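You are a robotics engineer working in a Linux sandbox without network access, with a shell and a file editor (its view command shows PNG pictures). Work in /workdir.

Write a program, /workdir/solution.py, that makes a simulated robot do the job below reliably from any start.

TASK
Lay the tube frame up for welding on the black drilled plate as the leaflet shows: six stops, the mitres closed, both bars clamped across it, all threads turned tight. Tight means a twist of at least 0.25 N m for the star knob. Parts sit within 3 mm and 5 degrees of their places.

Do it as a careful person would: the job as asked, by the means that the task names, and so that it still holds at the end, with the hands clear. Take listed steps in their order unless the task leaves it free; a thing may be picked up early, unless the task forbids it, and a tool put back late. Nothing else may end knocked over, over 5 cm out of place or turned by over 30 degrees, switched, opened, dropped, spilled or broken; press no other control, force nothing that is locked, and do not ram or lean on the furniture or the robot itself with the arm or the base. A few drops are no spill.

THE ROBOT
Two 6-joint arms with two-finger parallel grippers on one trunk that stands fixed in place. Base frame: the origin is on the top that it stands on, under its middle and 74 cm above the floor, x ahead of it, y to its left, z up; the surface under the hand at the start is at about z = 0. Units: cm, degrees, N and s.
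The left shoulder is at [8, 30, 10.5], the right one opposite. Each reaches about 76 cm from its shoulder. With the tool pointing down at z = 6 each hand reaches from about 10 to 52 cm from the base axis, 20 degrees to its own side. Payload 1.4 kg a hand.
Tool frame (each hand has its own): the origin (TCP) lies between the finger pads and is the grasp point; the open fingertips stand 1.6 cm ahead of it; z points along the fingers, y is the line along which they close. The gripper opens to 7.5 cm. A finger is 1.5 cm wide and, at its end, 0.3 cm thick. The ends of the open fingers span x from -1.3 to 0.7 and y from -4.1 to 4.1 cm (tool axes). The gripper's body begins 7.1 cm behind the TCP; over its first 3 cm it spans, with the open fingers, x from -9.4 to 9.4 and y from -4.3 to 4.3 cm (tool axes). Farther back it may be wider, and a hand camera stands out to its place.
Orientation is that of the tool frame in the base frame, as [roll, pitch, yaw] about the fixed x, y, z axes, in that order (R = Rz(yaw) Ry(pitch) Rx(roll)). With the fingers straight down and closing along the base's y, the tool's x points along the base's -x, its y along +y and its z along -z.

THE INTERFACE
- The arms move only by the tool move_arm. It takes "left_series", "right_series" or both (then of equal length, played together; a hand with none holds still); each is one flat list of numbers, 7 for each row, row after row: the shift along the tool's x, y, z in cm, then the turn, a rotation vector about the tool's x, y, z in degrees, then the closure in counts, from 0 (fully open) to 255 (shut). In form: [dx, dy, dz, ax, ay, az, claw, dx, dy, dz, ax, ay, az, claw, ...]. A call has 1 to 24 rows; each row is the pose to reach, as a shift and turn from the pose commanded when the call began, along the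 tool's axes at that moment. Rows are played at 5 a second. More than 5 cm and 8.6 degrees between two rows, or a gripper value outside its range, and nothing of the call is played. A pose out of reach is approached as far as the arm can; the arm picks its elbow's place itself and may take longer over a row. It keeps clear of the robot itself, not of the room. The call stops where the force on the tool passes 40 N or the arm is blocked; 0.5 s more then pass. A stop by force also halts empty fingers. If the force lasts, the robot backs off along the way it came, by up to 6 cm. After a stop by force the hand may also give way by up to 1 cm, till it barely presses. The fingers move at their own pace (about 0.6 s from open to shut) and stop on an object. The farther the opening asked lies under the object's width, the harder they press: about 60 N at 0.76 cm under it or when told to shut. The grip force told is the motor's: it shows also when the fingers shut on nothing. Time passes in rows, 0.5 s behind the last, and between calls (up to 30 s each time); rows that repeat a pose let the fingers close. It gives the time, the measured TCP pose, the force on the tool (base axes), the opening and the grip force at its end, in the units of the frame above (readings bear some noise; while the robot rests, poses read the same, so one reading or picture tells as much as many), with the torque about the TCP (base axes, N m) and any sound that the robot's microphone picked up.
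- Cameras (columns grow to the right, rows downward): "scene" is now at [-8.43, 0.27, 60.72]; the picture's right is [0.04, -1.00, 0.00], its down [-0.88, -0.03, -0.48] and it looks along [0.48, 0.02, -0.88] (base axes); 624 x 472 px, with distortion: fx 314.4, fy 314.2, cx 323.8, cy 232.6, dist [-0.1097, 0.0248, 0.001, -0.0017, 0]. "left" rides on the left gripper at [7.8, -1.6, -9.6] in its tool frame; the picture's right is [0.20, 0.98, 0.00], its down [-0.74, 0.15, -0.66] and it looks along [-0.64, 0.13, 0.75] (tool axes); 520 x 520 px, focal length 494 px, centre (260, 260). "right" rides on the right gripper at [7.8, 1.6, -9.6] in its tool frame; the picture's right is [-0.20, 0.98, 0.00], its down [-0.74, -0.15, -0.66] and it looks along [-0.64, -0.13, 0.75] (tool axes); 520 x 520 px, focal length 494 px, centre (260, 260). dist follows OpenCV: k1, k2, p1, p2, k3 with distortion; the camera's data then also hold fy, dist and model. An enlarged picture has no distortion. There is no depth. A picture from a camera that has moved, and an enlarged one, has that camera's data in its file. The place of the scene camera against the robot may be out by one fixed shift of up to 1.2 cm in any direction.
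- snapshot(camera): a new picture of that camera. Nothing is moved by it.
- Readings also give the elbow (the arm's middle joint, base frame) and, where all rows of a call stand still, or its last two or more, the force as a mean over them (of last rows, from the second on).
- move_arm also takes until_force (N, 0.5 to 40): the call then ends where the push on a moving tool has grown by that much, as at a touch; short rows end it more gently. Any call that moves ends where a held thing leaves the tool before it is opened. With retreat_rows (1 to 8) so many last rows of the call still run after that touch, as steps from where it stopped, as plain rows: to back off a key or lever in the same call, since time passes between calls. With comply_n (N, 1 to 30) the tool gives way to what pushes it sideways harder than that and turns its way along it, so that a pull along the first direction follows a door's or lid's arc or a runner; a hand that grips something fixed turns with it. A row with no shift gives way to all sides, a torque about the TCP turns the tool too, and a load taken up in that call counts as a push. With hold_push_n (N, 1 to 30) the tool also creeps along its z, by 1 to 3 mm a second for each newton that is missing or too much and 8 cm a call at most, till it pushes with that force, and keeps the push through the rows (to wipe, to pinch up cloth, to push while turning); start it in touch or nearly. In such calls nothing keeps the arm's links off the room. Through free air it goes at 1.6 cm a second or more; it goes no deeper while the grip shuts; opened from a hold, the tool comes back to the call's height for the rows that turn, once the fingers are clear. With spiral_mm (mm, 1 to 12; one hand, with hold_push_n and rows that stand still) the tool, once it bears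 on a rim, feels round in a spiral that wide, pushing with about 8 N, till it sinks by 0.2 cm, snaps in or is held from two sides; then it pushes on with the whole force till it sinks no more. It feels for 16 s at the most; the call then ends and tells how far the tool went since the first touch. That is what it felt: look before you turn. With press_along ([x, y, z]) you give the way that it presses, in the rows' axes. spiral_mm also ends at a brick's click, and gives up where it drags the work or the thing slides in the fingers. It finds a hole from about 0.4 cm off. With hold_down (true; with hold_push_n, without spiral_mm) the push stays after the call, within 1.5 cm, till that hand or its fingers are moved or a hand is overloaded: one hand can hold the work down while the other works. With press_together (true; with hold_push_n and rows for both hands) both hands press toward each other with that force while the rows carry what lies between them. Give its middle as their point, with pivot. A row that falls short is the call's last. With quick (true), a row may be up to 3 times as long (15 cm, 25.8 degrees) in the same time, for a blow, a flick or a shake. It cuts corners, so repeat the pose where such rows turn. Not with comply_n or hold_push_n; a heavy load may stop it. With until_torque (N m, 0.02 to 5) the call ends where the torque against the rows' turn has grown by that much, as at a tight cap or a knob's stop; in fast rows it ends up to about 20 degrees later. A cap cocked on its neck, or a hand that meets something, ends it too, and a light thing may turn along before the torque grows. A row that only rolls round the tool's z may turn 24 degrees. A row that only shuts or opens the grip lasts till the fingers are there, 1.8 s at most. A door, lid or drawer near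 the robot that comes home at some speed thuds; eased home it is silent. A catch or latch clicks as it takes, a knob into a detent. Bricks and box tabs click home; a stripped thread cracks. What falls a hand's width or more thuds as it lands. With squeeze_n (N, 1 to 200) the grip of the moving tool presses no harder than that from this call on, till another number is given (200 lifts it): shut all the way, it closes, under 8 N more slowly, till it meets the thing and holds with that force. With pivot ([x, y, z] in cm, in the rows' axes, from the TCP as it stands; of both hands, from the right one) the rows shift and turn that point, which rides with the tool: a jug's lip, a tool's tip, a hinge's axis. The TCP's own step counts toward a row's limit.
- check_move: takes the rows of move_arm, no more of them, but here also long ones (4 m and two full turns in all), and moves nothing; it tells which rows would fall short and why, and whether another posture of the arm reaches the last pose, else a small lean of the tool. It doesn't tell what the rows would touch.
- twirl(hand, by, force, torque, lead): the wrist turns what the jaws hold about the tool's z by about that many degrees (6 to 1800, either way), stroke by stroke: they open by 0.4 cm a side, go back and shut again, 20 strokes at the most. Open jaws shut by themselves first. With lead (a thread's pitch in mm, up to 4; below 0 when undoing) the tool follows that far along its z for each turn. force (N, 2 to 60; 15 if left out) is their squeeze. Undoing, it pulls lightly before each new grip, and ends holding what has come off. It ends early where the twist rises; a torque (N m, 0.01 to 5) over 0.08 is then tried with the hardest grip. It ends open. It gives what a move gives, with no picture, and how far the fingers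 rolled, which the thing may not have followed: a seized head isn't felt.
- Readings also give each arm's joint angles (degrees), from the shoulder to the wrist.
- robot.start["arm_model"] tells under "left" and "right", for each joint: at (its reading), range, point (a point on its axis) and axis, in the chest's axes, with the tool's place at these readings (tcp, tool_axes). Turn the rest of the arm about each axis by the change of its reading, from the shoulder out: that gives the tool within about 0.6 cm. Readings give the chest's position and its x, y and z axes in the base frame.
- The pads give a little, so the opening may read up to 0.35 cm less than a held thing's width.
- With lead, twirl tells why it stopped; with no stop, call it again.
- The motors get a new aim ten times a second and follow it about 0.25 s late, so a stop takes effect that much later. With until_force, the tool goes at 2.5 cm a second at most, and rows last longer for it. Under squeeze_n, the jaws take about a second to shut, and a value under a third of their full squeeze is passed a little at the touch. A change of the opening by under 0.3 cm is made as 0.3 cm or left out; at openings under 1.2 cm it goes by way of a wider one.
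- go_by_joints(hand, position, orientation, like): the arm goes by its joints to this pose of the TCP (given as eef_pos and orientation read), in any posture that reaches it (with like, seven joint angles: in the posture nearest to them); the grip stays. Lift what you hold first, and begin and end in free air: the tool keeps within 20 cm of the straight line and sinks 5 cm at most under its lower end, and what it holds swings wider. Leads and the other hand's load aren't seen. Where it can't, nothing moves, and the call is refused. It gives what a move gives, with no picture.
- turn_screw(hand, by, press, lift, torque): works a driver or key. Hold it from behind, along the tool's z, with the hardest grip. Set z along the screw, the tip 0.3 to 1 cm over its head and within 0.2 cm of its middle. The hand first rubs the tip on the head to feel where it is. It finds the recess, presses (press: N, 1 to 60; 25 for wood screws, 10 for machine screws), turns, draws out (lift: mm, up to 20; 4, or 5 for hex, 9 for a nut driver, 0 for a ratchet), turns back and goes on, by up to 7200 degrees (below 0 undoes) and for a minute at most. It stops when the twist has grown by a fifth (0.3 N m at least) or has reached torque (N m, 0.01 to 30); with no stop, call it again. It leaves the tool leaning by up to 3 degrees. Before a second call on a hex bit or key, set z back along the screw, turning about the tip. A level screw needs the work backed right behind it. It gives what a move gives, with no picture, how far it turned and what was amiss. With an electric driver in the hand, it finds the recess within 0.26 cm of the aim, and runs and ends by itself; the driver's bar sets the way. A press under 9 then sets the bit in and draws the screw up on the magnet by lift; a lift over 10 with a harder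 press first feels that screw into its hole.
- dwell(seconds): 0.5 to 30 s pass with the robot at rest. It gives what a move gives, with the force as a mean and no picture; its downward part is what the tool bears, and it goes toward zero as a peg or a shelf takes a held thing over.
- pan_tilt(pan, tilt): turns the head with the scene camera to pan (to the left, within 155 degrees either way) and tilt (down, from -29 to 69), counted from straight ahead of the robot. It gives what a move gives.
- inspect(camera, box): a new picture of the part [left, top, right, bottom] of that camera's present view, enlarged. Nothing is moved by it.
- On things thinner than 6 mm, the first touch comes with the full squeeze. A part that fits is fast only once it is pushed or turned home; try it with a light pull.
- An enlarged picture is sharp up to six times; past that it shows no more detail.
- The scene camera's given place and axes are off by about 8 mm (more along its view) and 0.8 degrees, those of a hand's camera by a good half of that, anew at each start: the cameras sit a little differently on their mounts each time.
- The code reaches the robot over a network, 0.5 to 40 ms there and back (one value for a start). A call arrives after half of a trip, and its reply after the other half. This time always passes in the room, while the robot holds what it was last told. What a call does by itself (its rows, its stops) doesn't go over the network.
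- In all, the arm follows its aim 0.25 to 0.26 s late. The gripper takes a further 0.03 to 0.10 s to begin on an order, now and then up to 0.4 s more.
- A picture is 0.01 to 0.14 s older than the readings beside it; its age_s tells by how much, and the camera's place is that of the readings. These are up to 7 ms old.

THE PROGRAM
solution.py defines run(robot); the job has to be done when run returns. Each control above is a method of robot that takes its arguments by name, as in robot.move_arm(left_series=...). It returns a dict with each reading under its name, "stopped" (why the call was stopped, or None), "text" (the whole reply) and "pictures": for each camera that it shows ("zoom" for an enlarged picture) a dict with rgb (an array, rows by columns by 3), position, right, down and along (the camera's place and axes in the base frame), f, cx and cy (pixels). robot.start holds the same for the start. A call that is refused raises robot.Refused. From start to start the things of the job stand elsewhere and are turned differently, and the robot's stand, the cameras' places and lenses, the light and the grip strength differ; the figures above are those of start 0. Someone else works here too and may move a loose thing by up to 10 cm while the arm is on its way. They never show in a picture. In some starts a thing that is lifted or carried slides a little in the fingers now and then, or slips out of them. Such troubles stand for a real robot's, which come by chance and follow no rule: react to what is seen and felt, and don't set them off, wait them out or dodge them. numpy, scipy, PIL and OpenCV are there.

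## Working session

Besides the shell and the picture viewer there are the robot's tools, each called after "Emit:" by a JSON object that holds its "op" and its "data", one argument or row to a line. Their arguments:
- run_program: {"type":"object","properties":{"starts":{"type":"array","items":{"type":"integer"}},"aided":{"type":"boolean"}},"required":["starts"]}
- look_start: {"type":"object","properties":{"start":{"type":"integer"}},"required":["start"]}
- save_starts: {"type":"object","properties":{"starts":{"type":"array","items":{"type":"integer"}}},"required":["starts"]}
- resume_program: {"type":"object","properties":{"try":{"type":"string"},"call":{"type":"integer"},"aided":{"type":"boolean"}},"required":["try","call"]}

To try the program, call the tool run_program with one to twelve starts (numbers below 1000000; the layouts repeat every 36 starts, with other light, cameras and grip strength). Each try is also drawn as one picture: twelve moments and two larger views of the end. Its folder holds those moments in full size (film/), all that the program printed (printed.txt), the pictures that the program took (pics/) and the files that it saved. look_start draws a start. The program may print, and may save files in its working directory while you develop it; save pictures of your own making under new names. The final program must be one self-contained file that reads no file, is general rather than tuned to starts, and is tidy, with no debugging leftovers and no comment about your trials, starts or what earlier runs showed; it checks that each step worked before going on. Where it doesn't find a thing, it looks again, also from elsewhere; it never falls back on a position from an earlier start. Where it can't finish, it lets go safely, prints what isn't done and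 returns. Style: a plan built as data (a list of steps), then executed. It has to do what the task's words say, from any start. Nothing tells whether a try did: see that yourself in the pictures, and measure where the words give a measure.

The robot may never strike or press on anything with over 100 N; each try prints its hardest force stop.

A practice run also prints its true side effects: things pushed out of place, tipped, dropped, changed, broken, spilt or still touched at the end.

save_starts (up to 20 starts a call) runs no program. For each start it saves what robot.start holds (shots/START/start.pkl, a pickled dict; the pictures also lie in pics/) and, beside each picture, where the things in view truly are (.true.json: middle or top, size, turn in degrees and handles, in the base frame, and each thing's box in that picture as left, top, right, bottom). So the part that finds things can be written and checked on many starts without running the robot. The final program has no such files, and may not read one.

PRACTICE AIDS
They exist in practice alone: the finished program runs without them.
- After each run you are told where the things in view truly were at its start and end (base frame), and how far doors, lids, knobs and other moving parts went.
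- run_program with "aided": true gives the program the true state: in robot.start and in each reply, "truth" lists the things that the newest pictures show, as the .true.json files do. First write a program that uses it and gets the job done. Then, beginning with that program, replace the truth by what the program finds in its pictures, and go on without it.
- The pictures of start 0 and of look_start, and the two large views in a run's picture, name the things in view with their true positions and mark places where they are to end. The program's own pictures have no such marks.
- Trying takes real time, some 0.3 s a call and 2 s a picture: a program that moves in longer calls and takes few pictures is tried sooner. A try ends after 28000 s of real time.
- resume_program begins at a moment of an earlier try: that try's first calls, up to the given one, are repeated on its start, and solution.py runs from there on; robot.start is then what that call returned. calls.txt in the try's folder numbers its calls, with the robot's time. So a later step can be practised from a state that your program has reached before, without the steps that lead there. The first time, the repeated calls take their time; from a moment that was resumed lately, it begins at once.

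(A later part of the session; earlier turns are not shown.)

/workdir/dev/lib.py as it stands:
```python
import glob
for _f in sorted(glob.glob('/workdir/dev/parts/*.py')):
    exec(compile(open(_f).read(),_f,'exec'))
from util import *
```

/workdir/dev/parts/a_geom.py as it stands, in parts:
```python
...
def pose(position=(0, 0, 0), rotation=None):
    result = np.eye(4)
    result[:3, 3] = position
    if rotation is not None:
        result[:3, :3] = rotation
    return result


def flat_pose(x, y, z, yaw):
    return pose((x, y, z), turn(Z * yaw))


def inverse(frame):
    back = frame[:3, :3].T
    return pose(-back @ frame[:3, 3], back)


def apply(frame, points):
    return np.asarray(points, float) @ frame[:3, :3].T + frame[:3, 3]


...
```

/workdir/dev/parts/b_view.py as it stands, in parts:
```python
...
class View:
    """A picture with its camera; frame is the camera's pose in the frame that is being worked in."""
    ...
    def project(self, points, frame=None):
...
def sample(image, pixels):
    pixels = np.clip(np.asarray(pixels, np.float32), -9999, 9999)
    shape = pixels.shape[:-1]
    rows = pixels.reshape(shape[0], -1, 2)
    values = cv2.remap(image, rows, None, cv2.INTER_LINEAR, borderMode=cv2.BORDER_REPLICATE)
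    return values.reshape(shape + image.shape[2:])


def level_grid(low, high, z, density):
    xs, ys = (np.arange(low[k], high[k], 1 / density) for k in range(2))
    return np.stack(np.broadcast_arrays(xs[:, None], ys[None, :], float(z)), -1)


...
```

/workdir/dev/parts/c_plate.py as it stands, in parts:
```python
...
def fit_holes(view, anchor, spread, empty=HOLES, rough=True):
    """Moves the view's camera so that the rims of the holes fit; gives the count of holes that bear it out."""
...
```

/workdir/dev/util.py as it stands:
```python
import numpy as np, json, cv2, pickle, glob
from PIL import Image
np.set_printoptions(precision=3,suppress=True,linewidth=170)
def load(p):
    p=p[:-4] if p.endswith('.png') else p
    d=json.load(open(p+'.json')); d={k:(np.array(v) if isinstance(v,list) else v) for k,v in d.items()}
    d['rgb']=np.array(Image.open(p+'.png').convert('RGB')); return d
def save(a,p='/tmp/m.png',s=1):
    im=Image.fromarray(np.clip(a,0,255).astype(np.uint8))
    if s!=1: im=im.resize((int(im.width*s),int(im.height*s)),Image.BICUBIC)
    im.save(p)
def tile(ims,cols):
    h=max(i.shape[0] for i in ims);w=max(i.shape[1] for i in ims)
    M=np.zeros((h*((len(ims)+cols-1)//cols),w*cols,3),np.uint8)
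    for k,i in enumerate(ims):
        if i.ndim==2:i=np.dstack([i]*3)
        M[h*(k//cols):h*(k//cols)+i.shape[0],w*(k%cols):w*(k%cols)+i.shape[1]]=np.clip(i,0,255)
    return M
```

Emit:
{"op": "run_program", "data": {
  "starts": [3,10,15],
  "aided": true
}}

```text
start 3: the program ran to its end; ended at 234 s after 255 calls; force stops 0; side effects: none; picture: runs/005_start3/film.png
truly, at the start (base frame, cm): stop pin middle [15.4, -18.9, 2.7], turned 11.0 degrees; stop pin middle [30.6, -48.3, 2.7], turned -16.0 degrees; stop pin middle [18.4, -9.8, 2.7], turned -12.0 degrees; stop pin middle [26.2, -28.6, 2.7], turned -148.0 degrees; stop pin middle [48.5, -41.1, 2.7], turned -135.0 degrees; stop pin middle [14.6, -32.6, 1.2], turned 92.0 degrees; long mitred tube middle [37.0, 14.5, 1.3], turned -3.0 degrees; long mitred tube middle [32.9, 19.8, 1.3], turned -3.0 degrees; short mitred tube middle [38.1, 27.2, 1.3], turned 6.0 degrees; short mitred tube middle [32.3, 37.2, 1.3], turned 162.0 degrees; orange clamp bar middle [42.6, -58.5, 0.7], turned 94.0 degrees; orange clamp bar middle [16.8, -47.1, 0.7], turned -143.0 degrees; star knob middle [28.0, -61.1, 1.5], turned -27.0 degrees; star knob middle [37.1, -46.8, 1.5], turned -131.0 degrees
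truly, at the end (base frame, cm): stop pin middle [15.4, -18.9, 2.7], turned 11.0 degrees; stop pin middle [30.6, -48.3, 2.7], turned -16.0 degrees; stop pin middle [18.4, -9.8, 2.7], turned -12.0 degrees; stop pin middle [26.2, -28.6, 2.7], turned -148.0 degrees; stop pin middle [48.5, -41.1, 2.7], turned -135.0 degrees; stop pin middle [14.6, -32.6, 1.2], turned 92.0 degrees; long mitred tube middle [37.0, 14.5, 1.3], turned -3.0 degrees; long mitred tube middle [32.9, 19.8, 1.3], turned -3.0 degrees; short mitred tube middle [38.1, 27.2, 1.3], turned 6.0 degrees; short mitred tube middle [32.3, 37.2, 1.3], turned 162.0 degrees; orange clamp bar middle [42.6, -58.5, 0.7], turned 94.0 degrees; orange clamp bar middle [16.8, -47.1, 0.7], turned -143.0 degrees; star knob middle [37.1, -46.8, 1.5], turned -131.0 degrees
plain mean [ 0.01 -0.07  0.01] std [0.12 0.14 0.15] dq [ 0.04  0.16 -0.2   0.28 -0.32 -0.04] [0.18 0.51 0.52 0.25 0.02 0.22]
dither mean [-0.03 -0.03 -0.01] std [0.09 0.05 0.05] dq [ 0.02 -0.    0.05  0.06 -0.06 -0.01] [0.06 0.13 0.16 0.17 0.07 0.07]
dither2 mean [-0.03 -0.08 -0.01] std [0.04 0.04 0.1 ] dq [-0.07 -0.    0.06  0.12  0.01  0.09] [0.08 0.14 0.3  0.23 0.05 0.1 ]
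dither3 mean [-0.08 -0.16 -0.07] std [0.06 0.05 0.05] dq [-0.07 -0.02  0.26  0.14 -0.11  0.08] [0.07 0.1  0.18 0.11 0.04 0.07]
ff mean [-0.04 -0.01 -0.03] std [0.06 0.05 0.07] dq [ 0.06  0.13 -0.05  0.15 -0.09 -0.11] [0.04 0.08 0.19 0.14 0.08 0.08]

start 10: the program ran to its end; ended at 235 s after 255 calls; force stops 0; side effects: none; picture: runs/005_start10/film.png
truly, at the start (base frame, cm): stop pin middle [13.0, -15.8, 2.7], turned 66.0 degrees; stop pin middle [14.3, 12.4, 2.7], turned -74.0 degrees; stop pin middle [36.2, -29.4, 2.7], turned 82.0 degrees; stop pin middle [48.4, -5.6, 2.7], turned -3.0 degrees; stop pin middle [17.4, 3.9, 2.7], turned -136.0 degrees; stop pin middle [40.7, -9.3, 2.7], turned 46.0 degrees; long mitred tube middle [25.7, 35.2, 1.3], turned 5.0 degrees; long mitred tube middle [43.4, 41.8, 1.3], turned 3.0 degrees; short mitred tube middle [38.5, 50.4, 1.3], turned 6.0 degrees; orange clamp bar middle [36.0, -23.4, 0.7], turned -83.0 degrees; orange clamp bar middle [32.9, -43.7, 0.7], turned -57.0 degrees; star knob middle [50.9, -18.6, 1.5], turned 117.0 degrees; star knob middle [15.1, -7.8, 1.5], turned -7.0 degrees; frame leaflet middle [64.1, 11.0, 13.3], turned -89.0 degrees
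truly, at the end (base frame, cm): stop pin middle [13.0, -15.8, 2.7], turned 66.0 degrees; stop pin middle [14.3, 12.4, 2.7], turned -74.0 degrees; stop pin middle [36.2, -29.4, 2.7], turned 82.0 degrees; stop pin middle [48.4, -5.6, 2.7], turned -3.0 degrees; stop pin middle [17.4, 3.9, 2.7], turned -136.0 degrees; stop pin middle [40.7, -9.3, 2.7], turned 46.0 degrees; long mitred tube middle [25.7, 35.2, 1.3], turned 5.0 degrees; long mitred tube middle [43.4, 41.8, 1.3], turned 3.0 degrees; short mitred tube middle [47.6, 56.3, 1.3], turned 177.0 degrees; short mitred tube middle [38.5, 50.4, 1.3], turned 6.0 degrees; orange clamp bar middle [36.0, -23.4, 0.7], turned -83.0 degrees; orange clamp bar middle [32.9, -43.7, 0.7], turned -57.0 degrees; star knob middle [50.9, -18.6, 1.5], turned 117.0 degrees; star knob middle [15.1, -7.8, 1.5], turned -7.0 degrees; white middle guide middle [25.0, -88.5, 1.6], turned -90.0 degrees
plain mean [-0.03 -0.06 -0.05] std [0.1  0.14 0.15] dq [ 0.08  0.02  0.12  0.03 -0.32 -0.22] [0.18 0.48 0.48 0.28 0.03 0.21]
dither mean [-0.02 -0.01 -0.07] std [0.05 0.05 0.07] dq [-0.    0.11  0.03  0.05  0.01  0.03] [0.07 0.09 0.18 0.09 0.09 0.07]
dither2 mean [-0.07 -0.03  0.02] std [0.04 0.04 0.03] dq [ 0.03  0.02 -0.03  0.2   0.   -0.01] [0.08 0.05 0.08 0.08 0.08 0.07]
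dither3 mean [-0.05 -0.08 -0.11] std [0.05 0.06 0.04] dq [-0.05  0.12  0.16  0.09 -0.03  0.02] [0.09 0.06 0.08 0.12 0.09 0.08]
ff mean [-0.06  0.01 -0.03] std [0.07 0.07 0.08] dq [ 0.07  0.04  0.04  0.07 -0.02 -0.09] [0.08 0.23 0.18 0.14 0.07 0.09]

start 15: the program ran to its end; ended at 238 s after 254 calls; force stops 0; side effects: none; picture: runs/005_start15/film.png
truly, at the start (base frame, cm): stop pin middle [20.7, 3.7, 2.7], turned 44.0 degrees; stop pin middle [44.7, 2.3, 2.7], turned -158.0 degrees; stop pin middle [14.2, 9.1, 2.7], turned -140.0 degrees; stop pin middle [17.1, -13.8, 2.7], turned 94.0 degrees; stop pin middle [20.0, -2.1, 2.7], turned 131.0 degrees; stop pin middle [36.7, 0.6, 2.7], turned 64.0 degrees; long mitred tube middle [15.5, 45.1, 1.3], turned -1.0 degrees; long mitred tube middle [33.2, 50.9, 1.3], turned -4.0 degrees; short mitred tube middle [42.1, 66.1, 1.3], turned 103.0 degrees; short mitred tube middle [26.6, 66.5, 1.3], turned -144.0 degrees; orange clamp bar middle [26.0, -22.2, 0.7], turned -10.0 degrees; orange clamp bar middle [50.6, -21.0, 0.7], turned 87.0 degrees; star knob middle [44.3, -7.5, 1.5], turned 64.0 degrees; star knob middle [52.3, -14.9, 1.5], turned -30.0 degrees; frame leaflet middle [65.2, 15.4, 13.3], turned -87.0 degrees
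truly, at the end (base frame, cm): stop pin middle [20.7, 3.7, 2.7], turned 44.0 degrees; stop pin middle [44.7, 2.3, 2.7], turned -158.0 degrees; stop pin middle [14.2, 9.1, 2.7], turned -140.0 degrees; stop pin middle [17.1, -13.8, 2.7], turned 94.0 degrees; stop pin middle [20.0, -2.1, 2.7], turned 131.0 degrees; stop pin middle [36.7, 0.6, 2.7], turned 64.0 degrees; long mitred tube middle [15.5, 45.1, 1.3], turned -1.0 degrees; long mitred tube middle [33.2, 50.9, 1.3], turned -4.0 degrees; short mitred tube middle [42.1, 66.1, 1.3], turned 103.0 degrees; orange clamp bar middle [26.0, -22.2, 0.7], turned -10.0 degrees; orange clamp bar middle [50.6, -21.0, 0.7], turned 87.0 degrees; star knob middle [44.3, -7.5, 1.5], turned 64.0 degrees; star knob middle [52.3, -14.9, 1.5], turned -30.0 degrees; white middle guide middle [25.0, -78.5, 1.6], turned -90.0 degrees; cream drive gear middle [25.0, -94.0, 1.1], turned -90.0 degrees
plain mean [-0.09  0.06 -0.05] std [0.11 0.12 0.16] dq [ 0.12  0.05  0.08  0.03  0.08 -0.19] [0.14 0.57 0.48 0.23 0.03 0.16]
dither mean [-0.    0.02 -0.03] std [0.04 0.04 0.06] dq [ 0.02  0.03  0.03 -0.05 -0.01 -0.06] [0.05 0.06 0.17 0.11 0.06 0.1 ]
dither2 mean [-0.09 -0.05 -0.12] std [0.1  0.06 0.09] dq [0.   0.08 0.23 0.05 0.04 0.09] [0.11 0.2  0.38 0.21 0.06 0.11]
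dither3 mean [-0.07 -0.06 -0.07] std [0.08 0.06 0.07] dq [ 0.   -0.01  0.22  0.01 -0.02  0.05] [0.07 0.15 0.21 0.2  0.08 0.06]
ff mean [-0.03  0.02 -0.07] std [0.05 0.06 0.11] dq [ 0.06  0.13  0.01  0.04 -0.01 -0.02] [0.08 0.21 0.26 0.14 0.05 0.14]
```

```bash
cd /workdir/dev; python3 - <<'E'
from lib import *
ims=[]
D=pickle.load(open('../runs/005_start3/calib.pkl','rb'))
ims=[D['scene'][1][0]['rgb']]+[p['rgb'] for p,t in D['scene'][2:] if t['name'] in('stop pin',) ][3:6]+[p['rgb'] for p,t in D['scene'][2:] if t['name'] not in('stop pin',) ][1:]
save(tile(ims[:9],3))
save(tile([f[3]['rgb'] for f in D['fing'] if f[1]>-1][:4]+[f[3]['rgb'] for f in D['fing']][5:9],4),'/tmp/m2.png',0.9)
print([f[:2] for f in D['fing']])
E
```

```text
[('right', 7.5), ('right', 4.99), ('right', 2.51), ('right', 0.0), ('right', 7.5), ('left', 7.5), ('left', 4.99), ('left', 2.51), ('left', 0.0), ('left', 7.47)]
```

View /tmp/m.png

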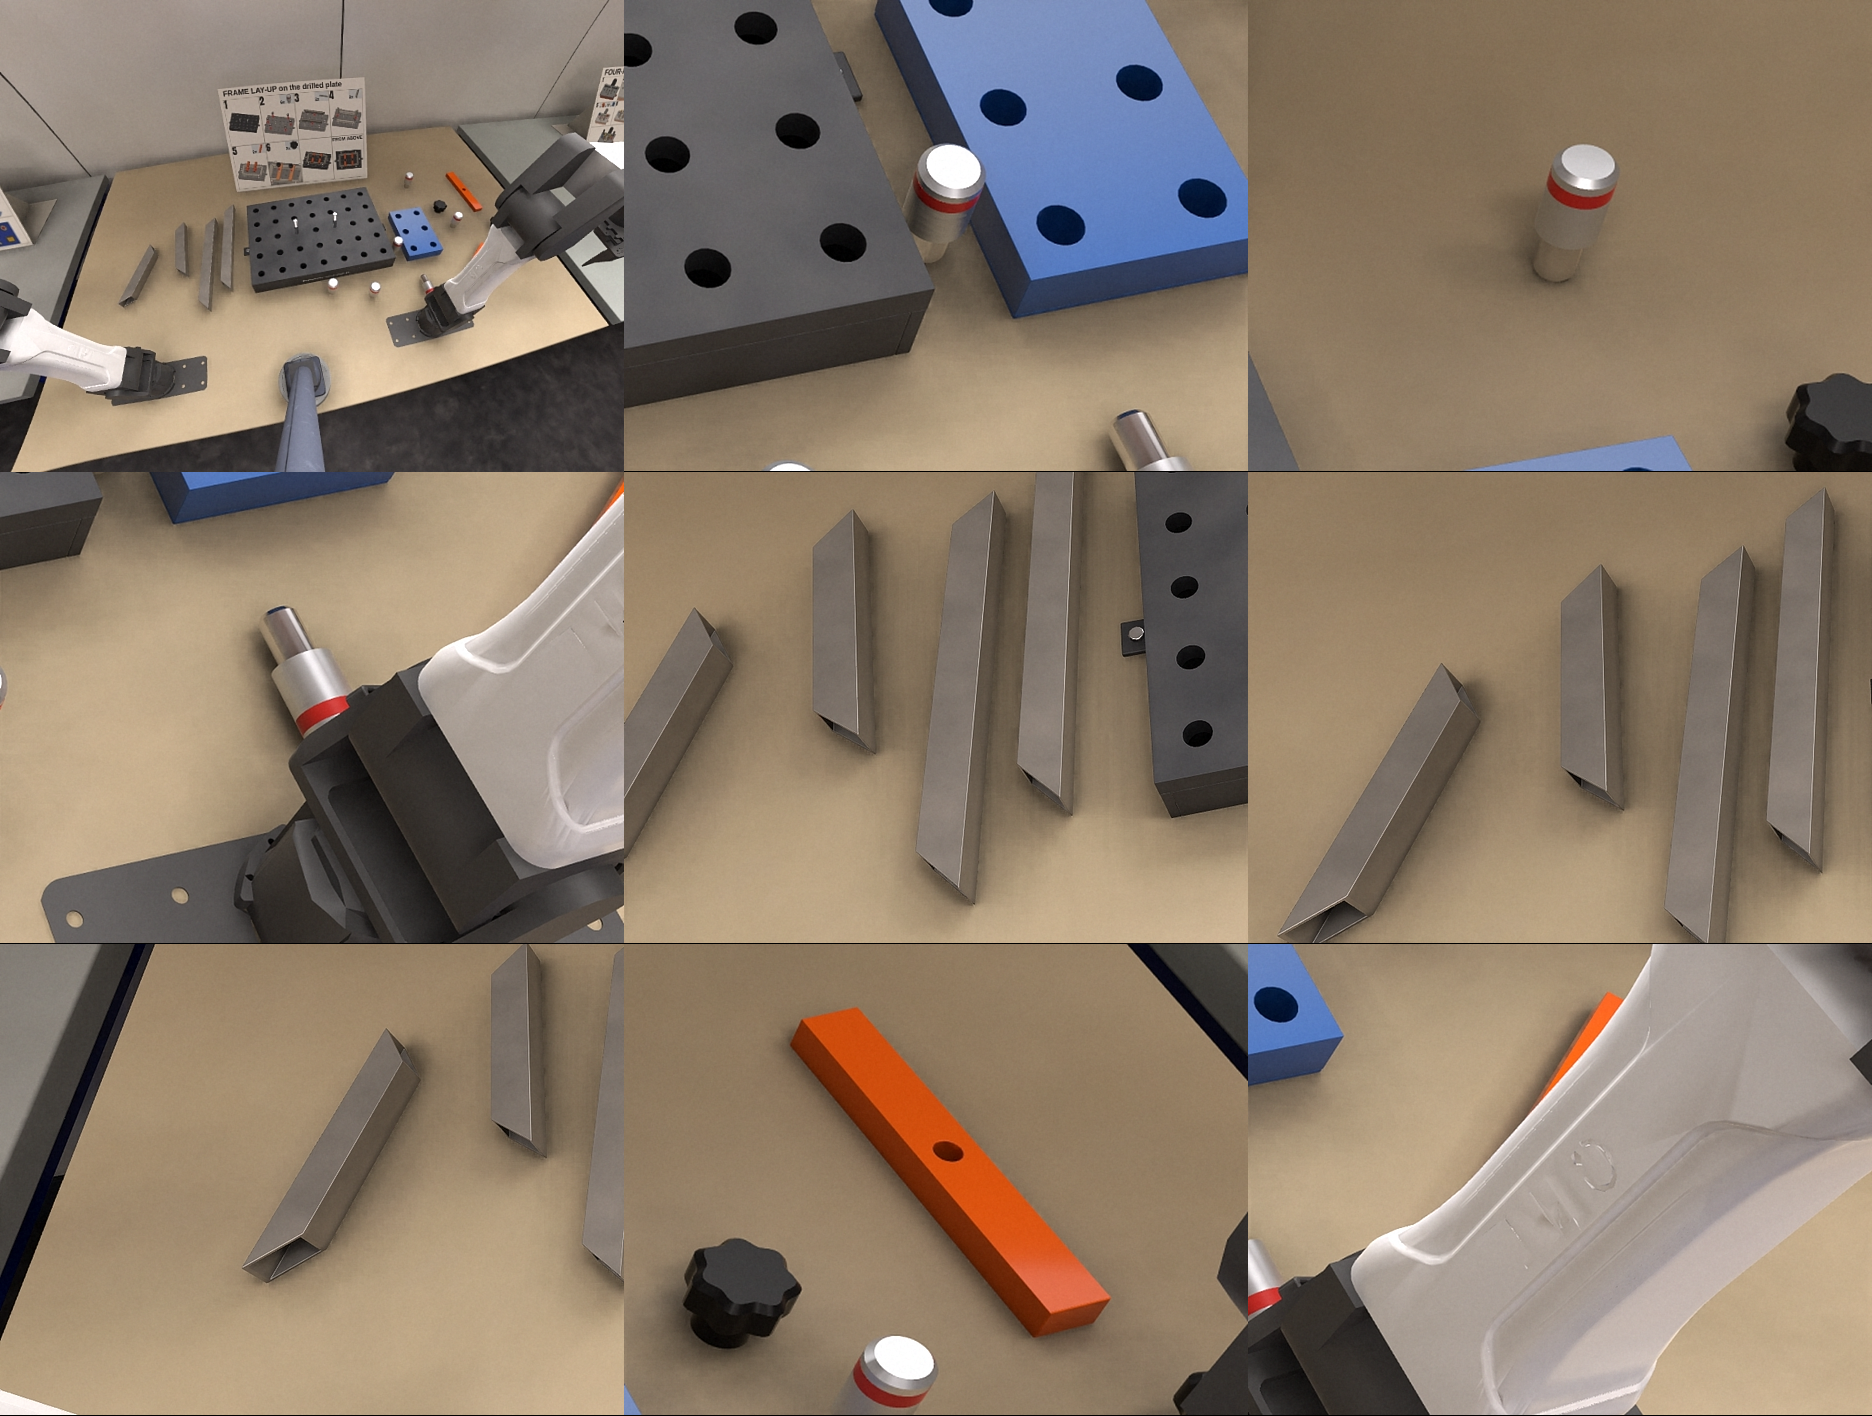

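View /tmp/m2.png

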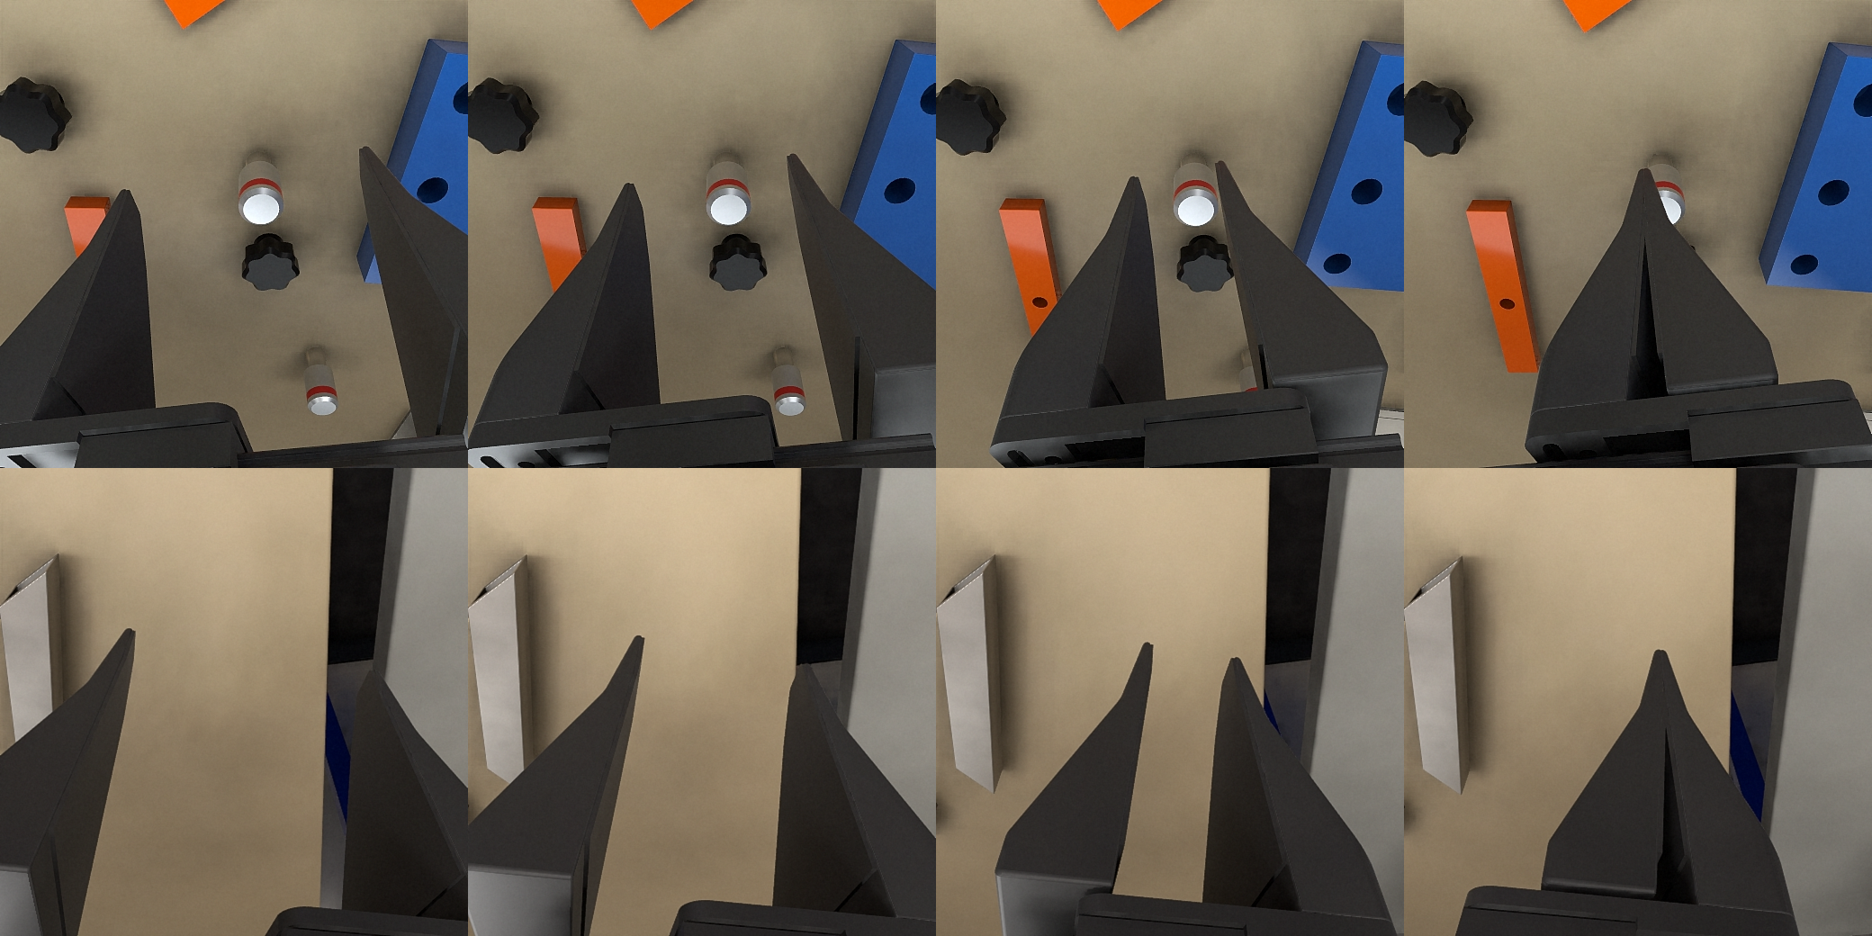

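```bash
cd /workdir/dev; cat >> util.py <<'E'
def gridview(v,frame,half,z,den=60,gamma=0.7):
    import lib
    g=lib.level_grid((-half[0],-half[1]),half,z,den); im=lib.sample(v.rgb.astype(np.float32),v.project(lib.apply(frame,g)))
    im=(255*(im/255)**gamma).astype(np.uint8).copy()
    for x in np.arange(-int(half[0]),half[0],0.5):
        for y in np.arange(-int(half[1]),half[1],0.5):
            cv2.circle(im,(int((y+half[1])*den),int((x+half[0])*den)),2 if (x%1==0 and y%1==0) else 1,(0,255,0) if x==0 or y==0 else (0,0,255),-1)
    return im
E
python3 - <<'E'
from lib import *
D=pickle.load(open('../runs/005_start3/calib.pkl','rb')); P=D['P']
v=View(D['scene'][0][0]); v.frame=inverse(P)@v.told
print(fit_holes(v,np.array([0,0,4.]),np.array([2,2,2,2,2,2.])),v.misfit); F=v.frame
ims=[]
for p,t in D['scene'][2:]:
    w=View(p); w.frame=F; c=apply(inverse(P),t['centre']); c[2]=0
    if t['tilt']==90: ims.append(gridview(w,flat_pose(*c,0),(4,4),1.2,70))
    if t['name']=='star knob' and t['centre'][0]>30: ims.append(gridview(w,flat_pose(*c,0),(4,4),3,70))
    if t['name']=='orange clamp bar' and t['centre'][0]>30: ims.append(gridview(w,flat_pose(*c,t['yaw']-90),(4,4),1.4,70))
    if t['name']=='stop pin' and t['centre'][0]>40: ims.append(gridview(w,flat_pose(*c,0),(4,4),5.4,70))
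    if t['name']=='short mitred tube' and t['centre'][0]>35: ims.append(gridview(w,flat_pose(*c,t['yaw'])@pose((-7,0,0)),(4,4),2.5,70)); print(t)
    if t['name']=='stop pin' and t['centre'][0]==26.2: ims.append(gridview(w,flat_pose(*c,0)@pose((3,-5,0)),(7,7),2.5,40))
save(tile(ims,3))
E
```

```text
33 0.06291551065191414
{'name': 'short mitred tube', 'centre': [38.1, 27.2, 1.3], 'size': [17.4, 2.5, 2.5], 'yaw': 6.0, 'tilt': 0, 'foot_top_z': [0.0, 2.5]}
```

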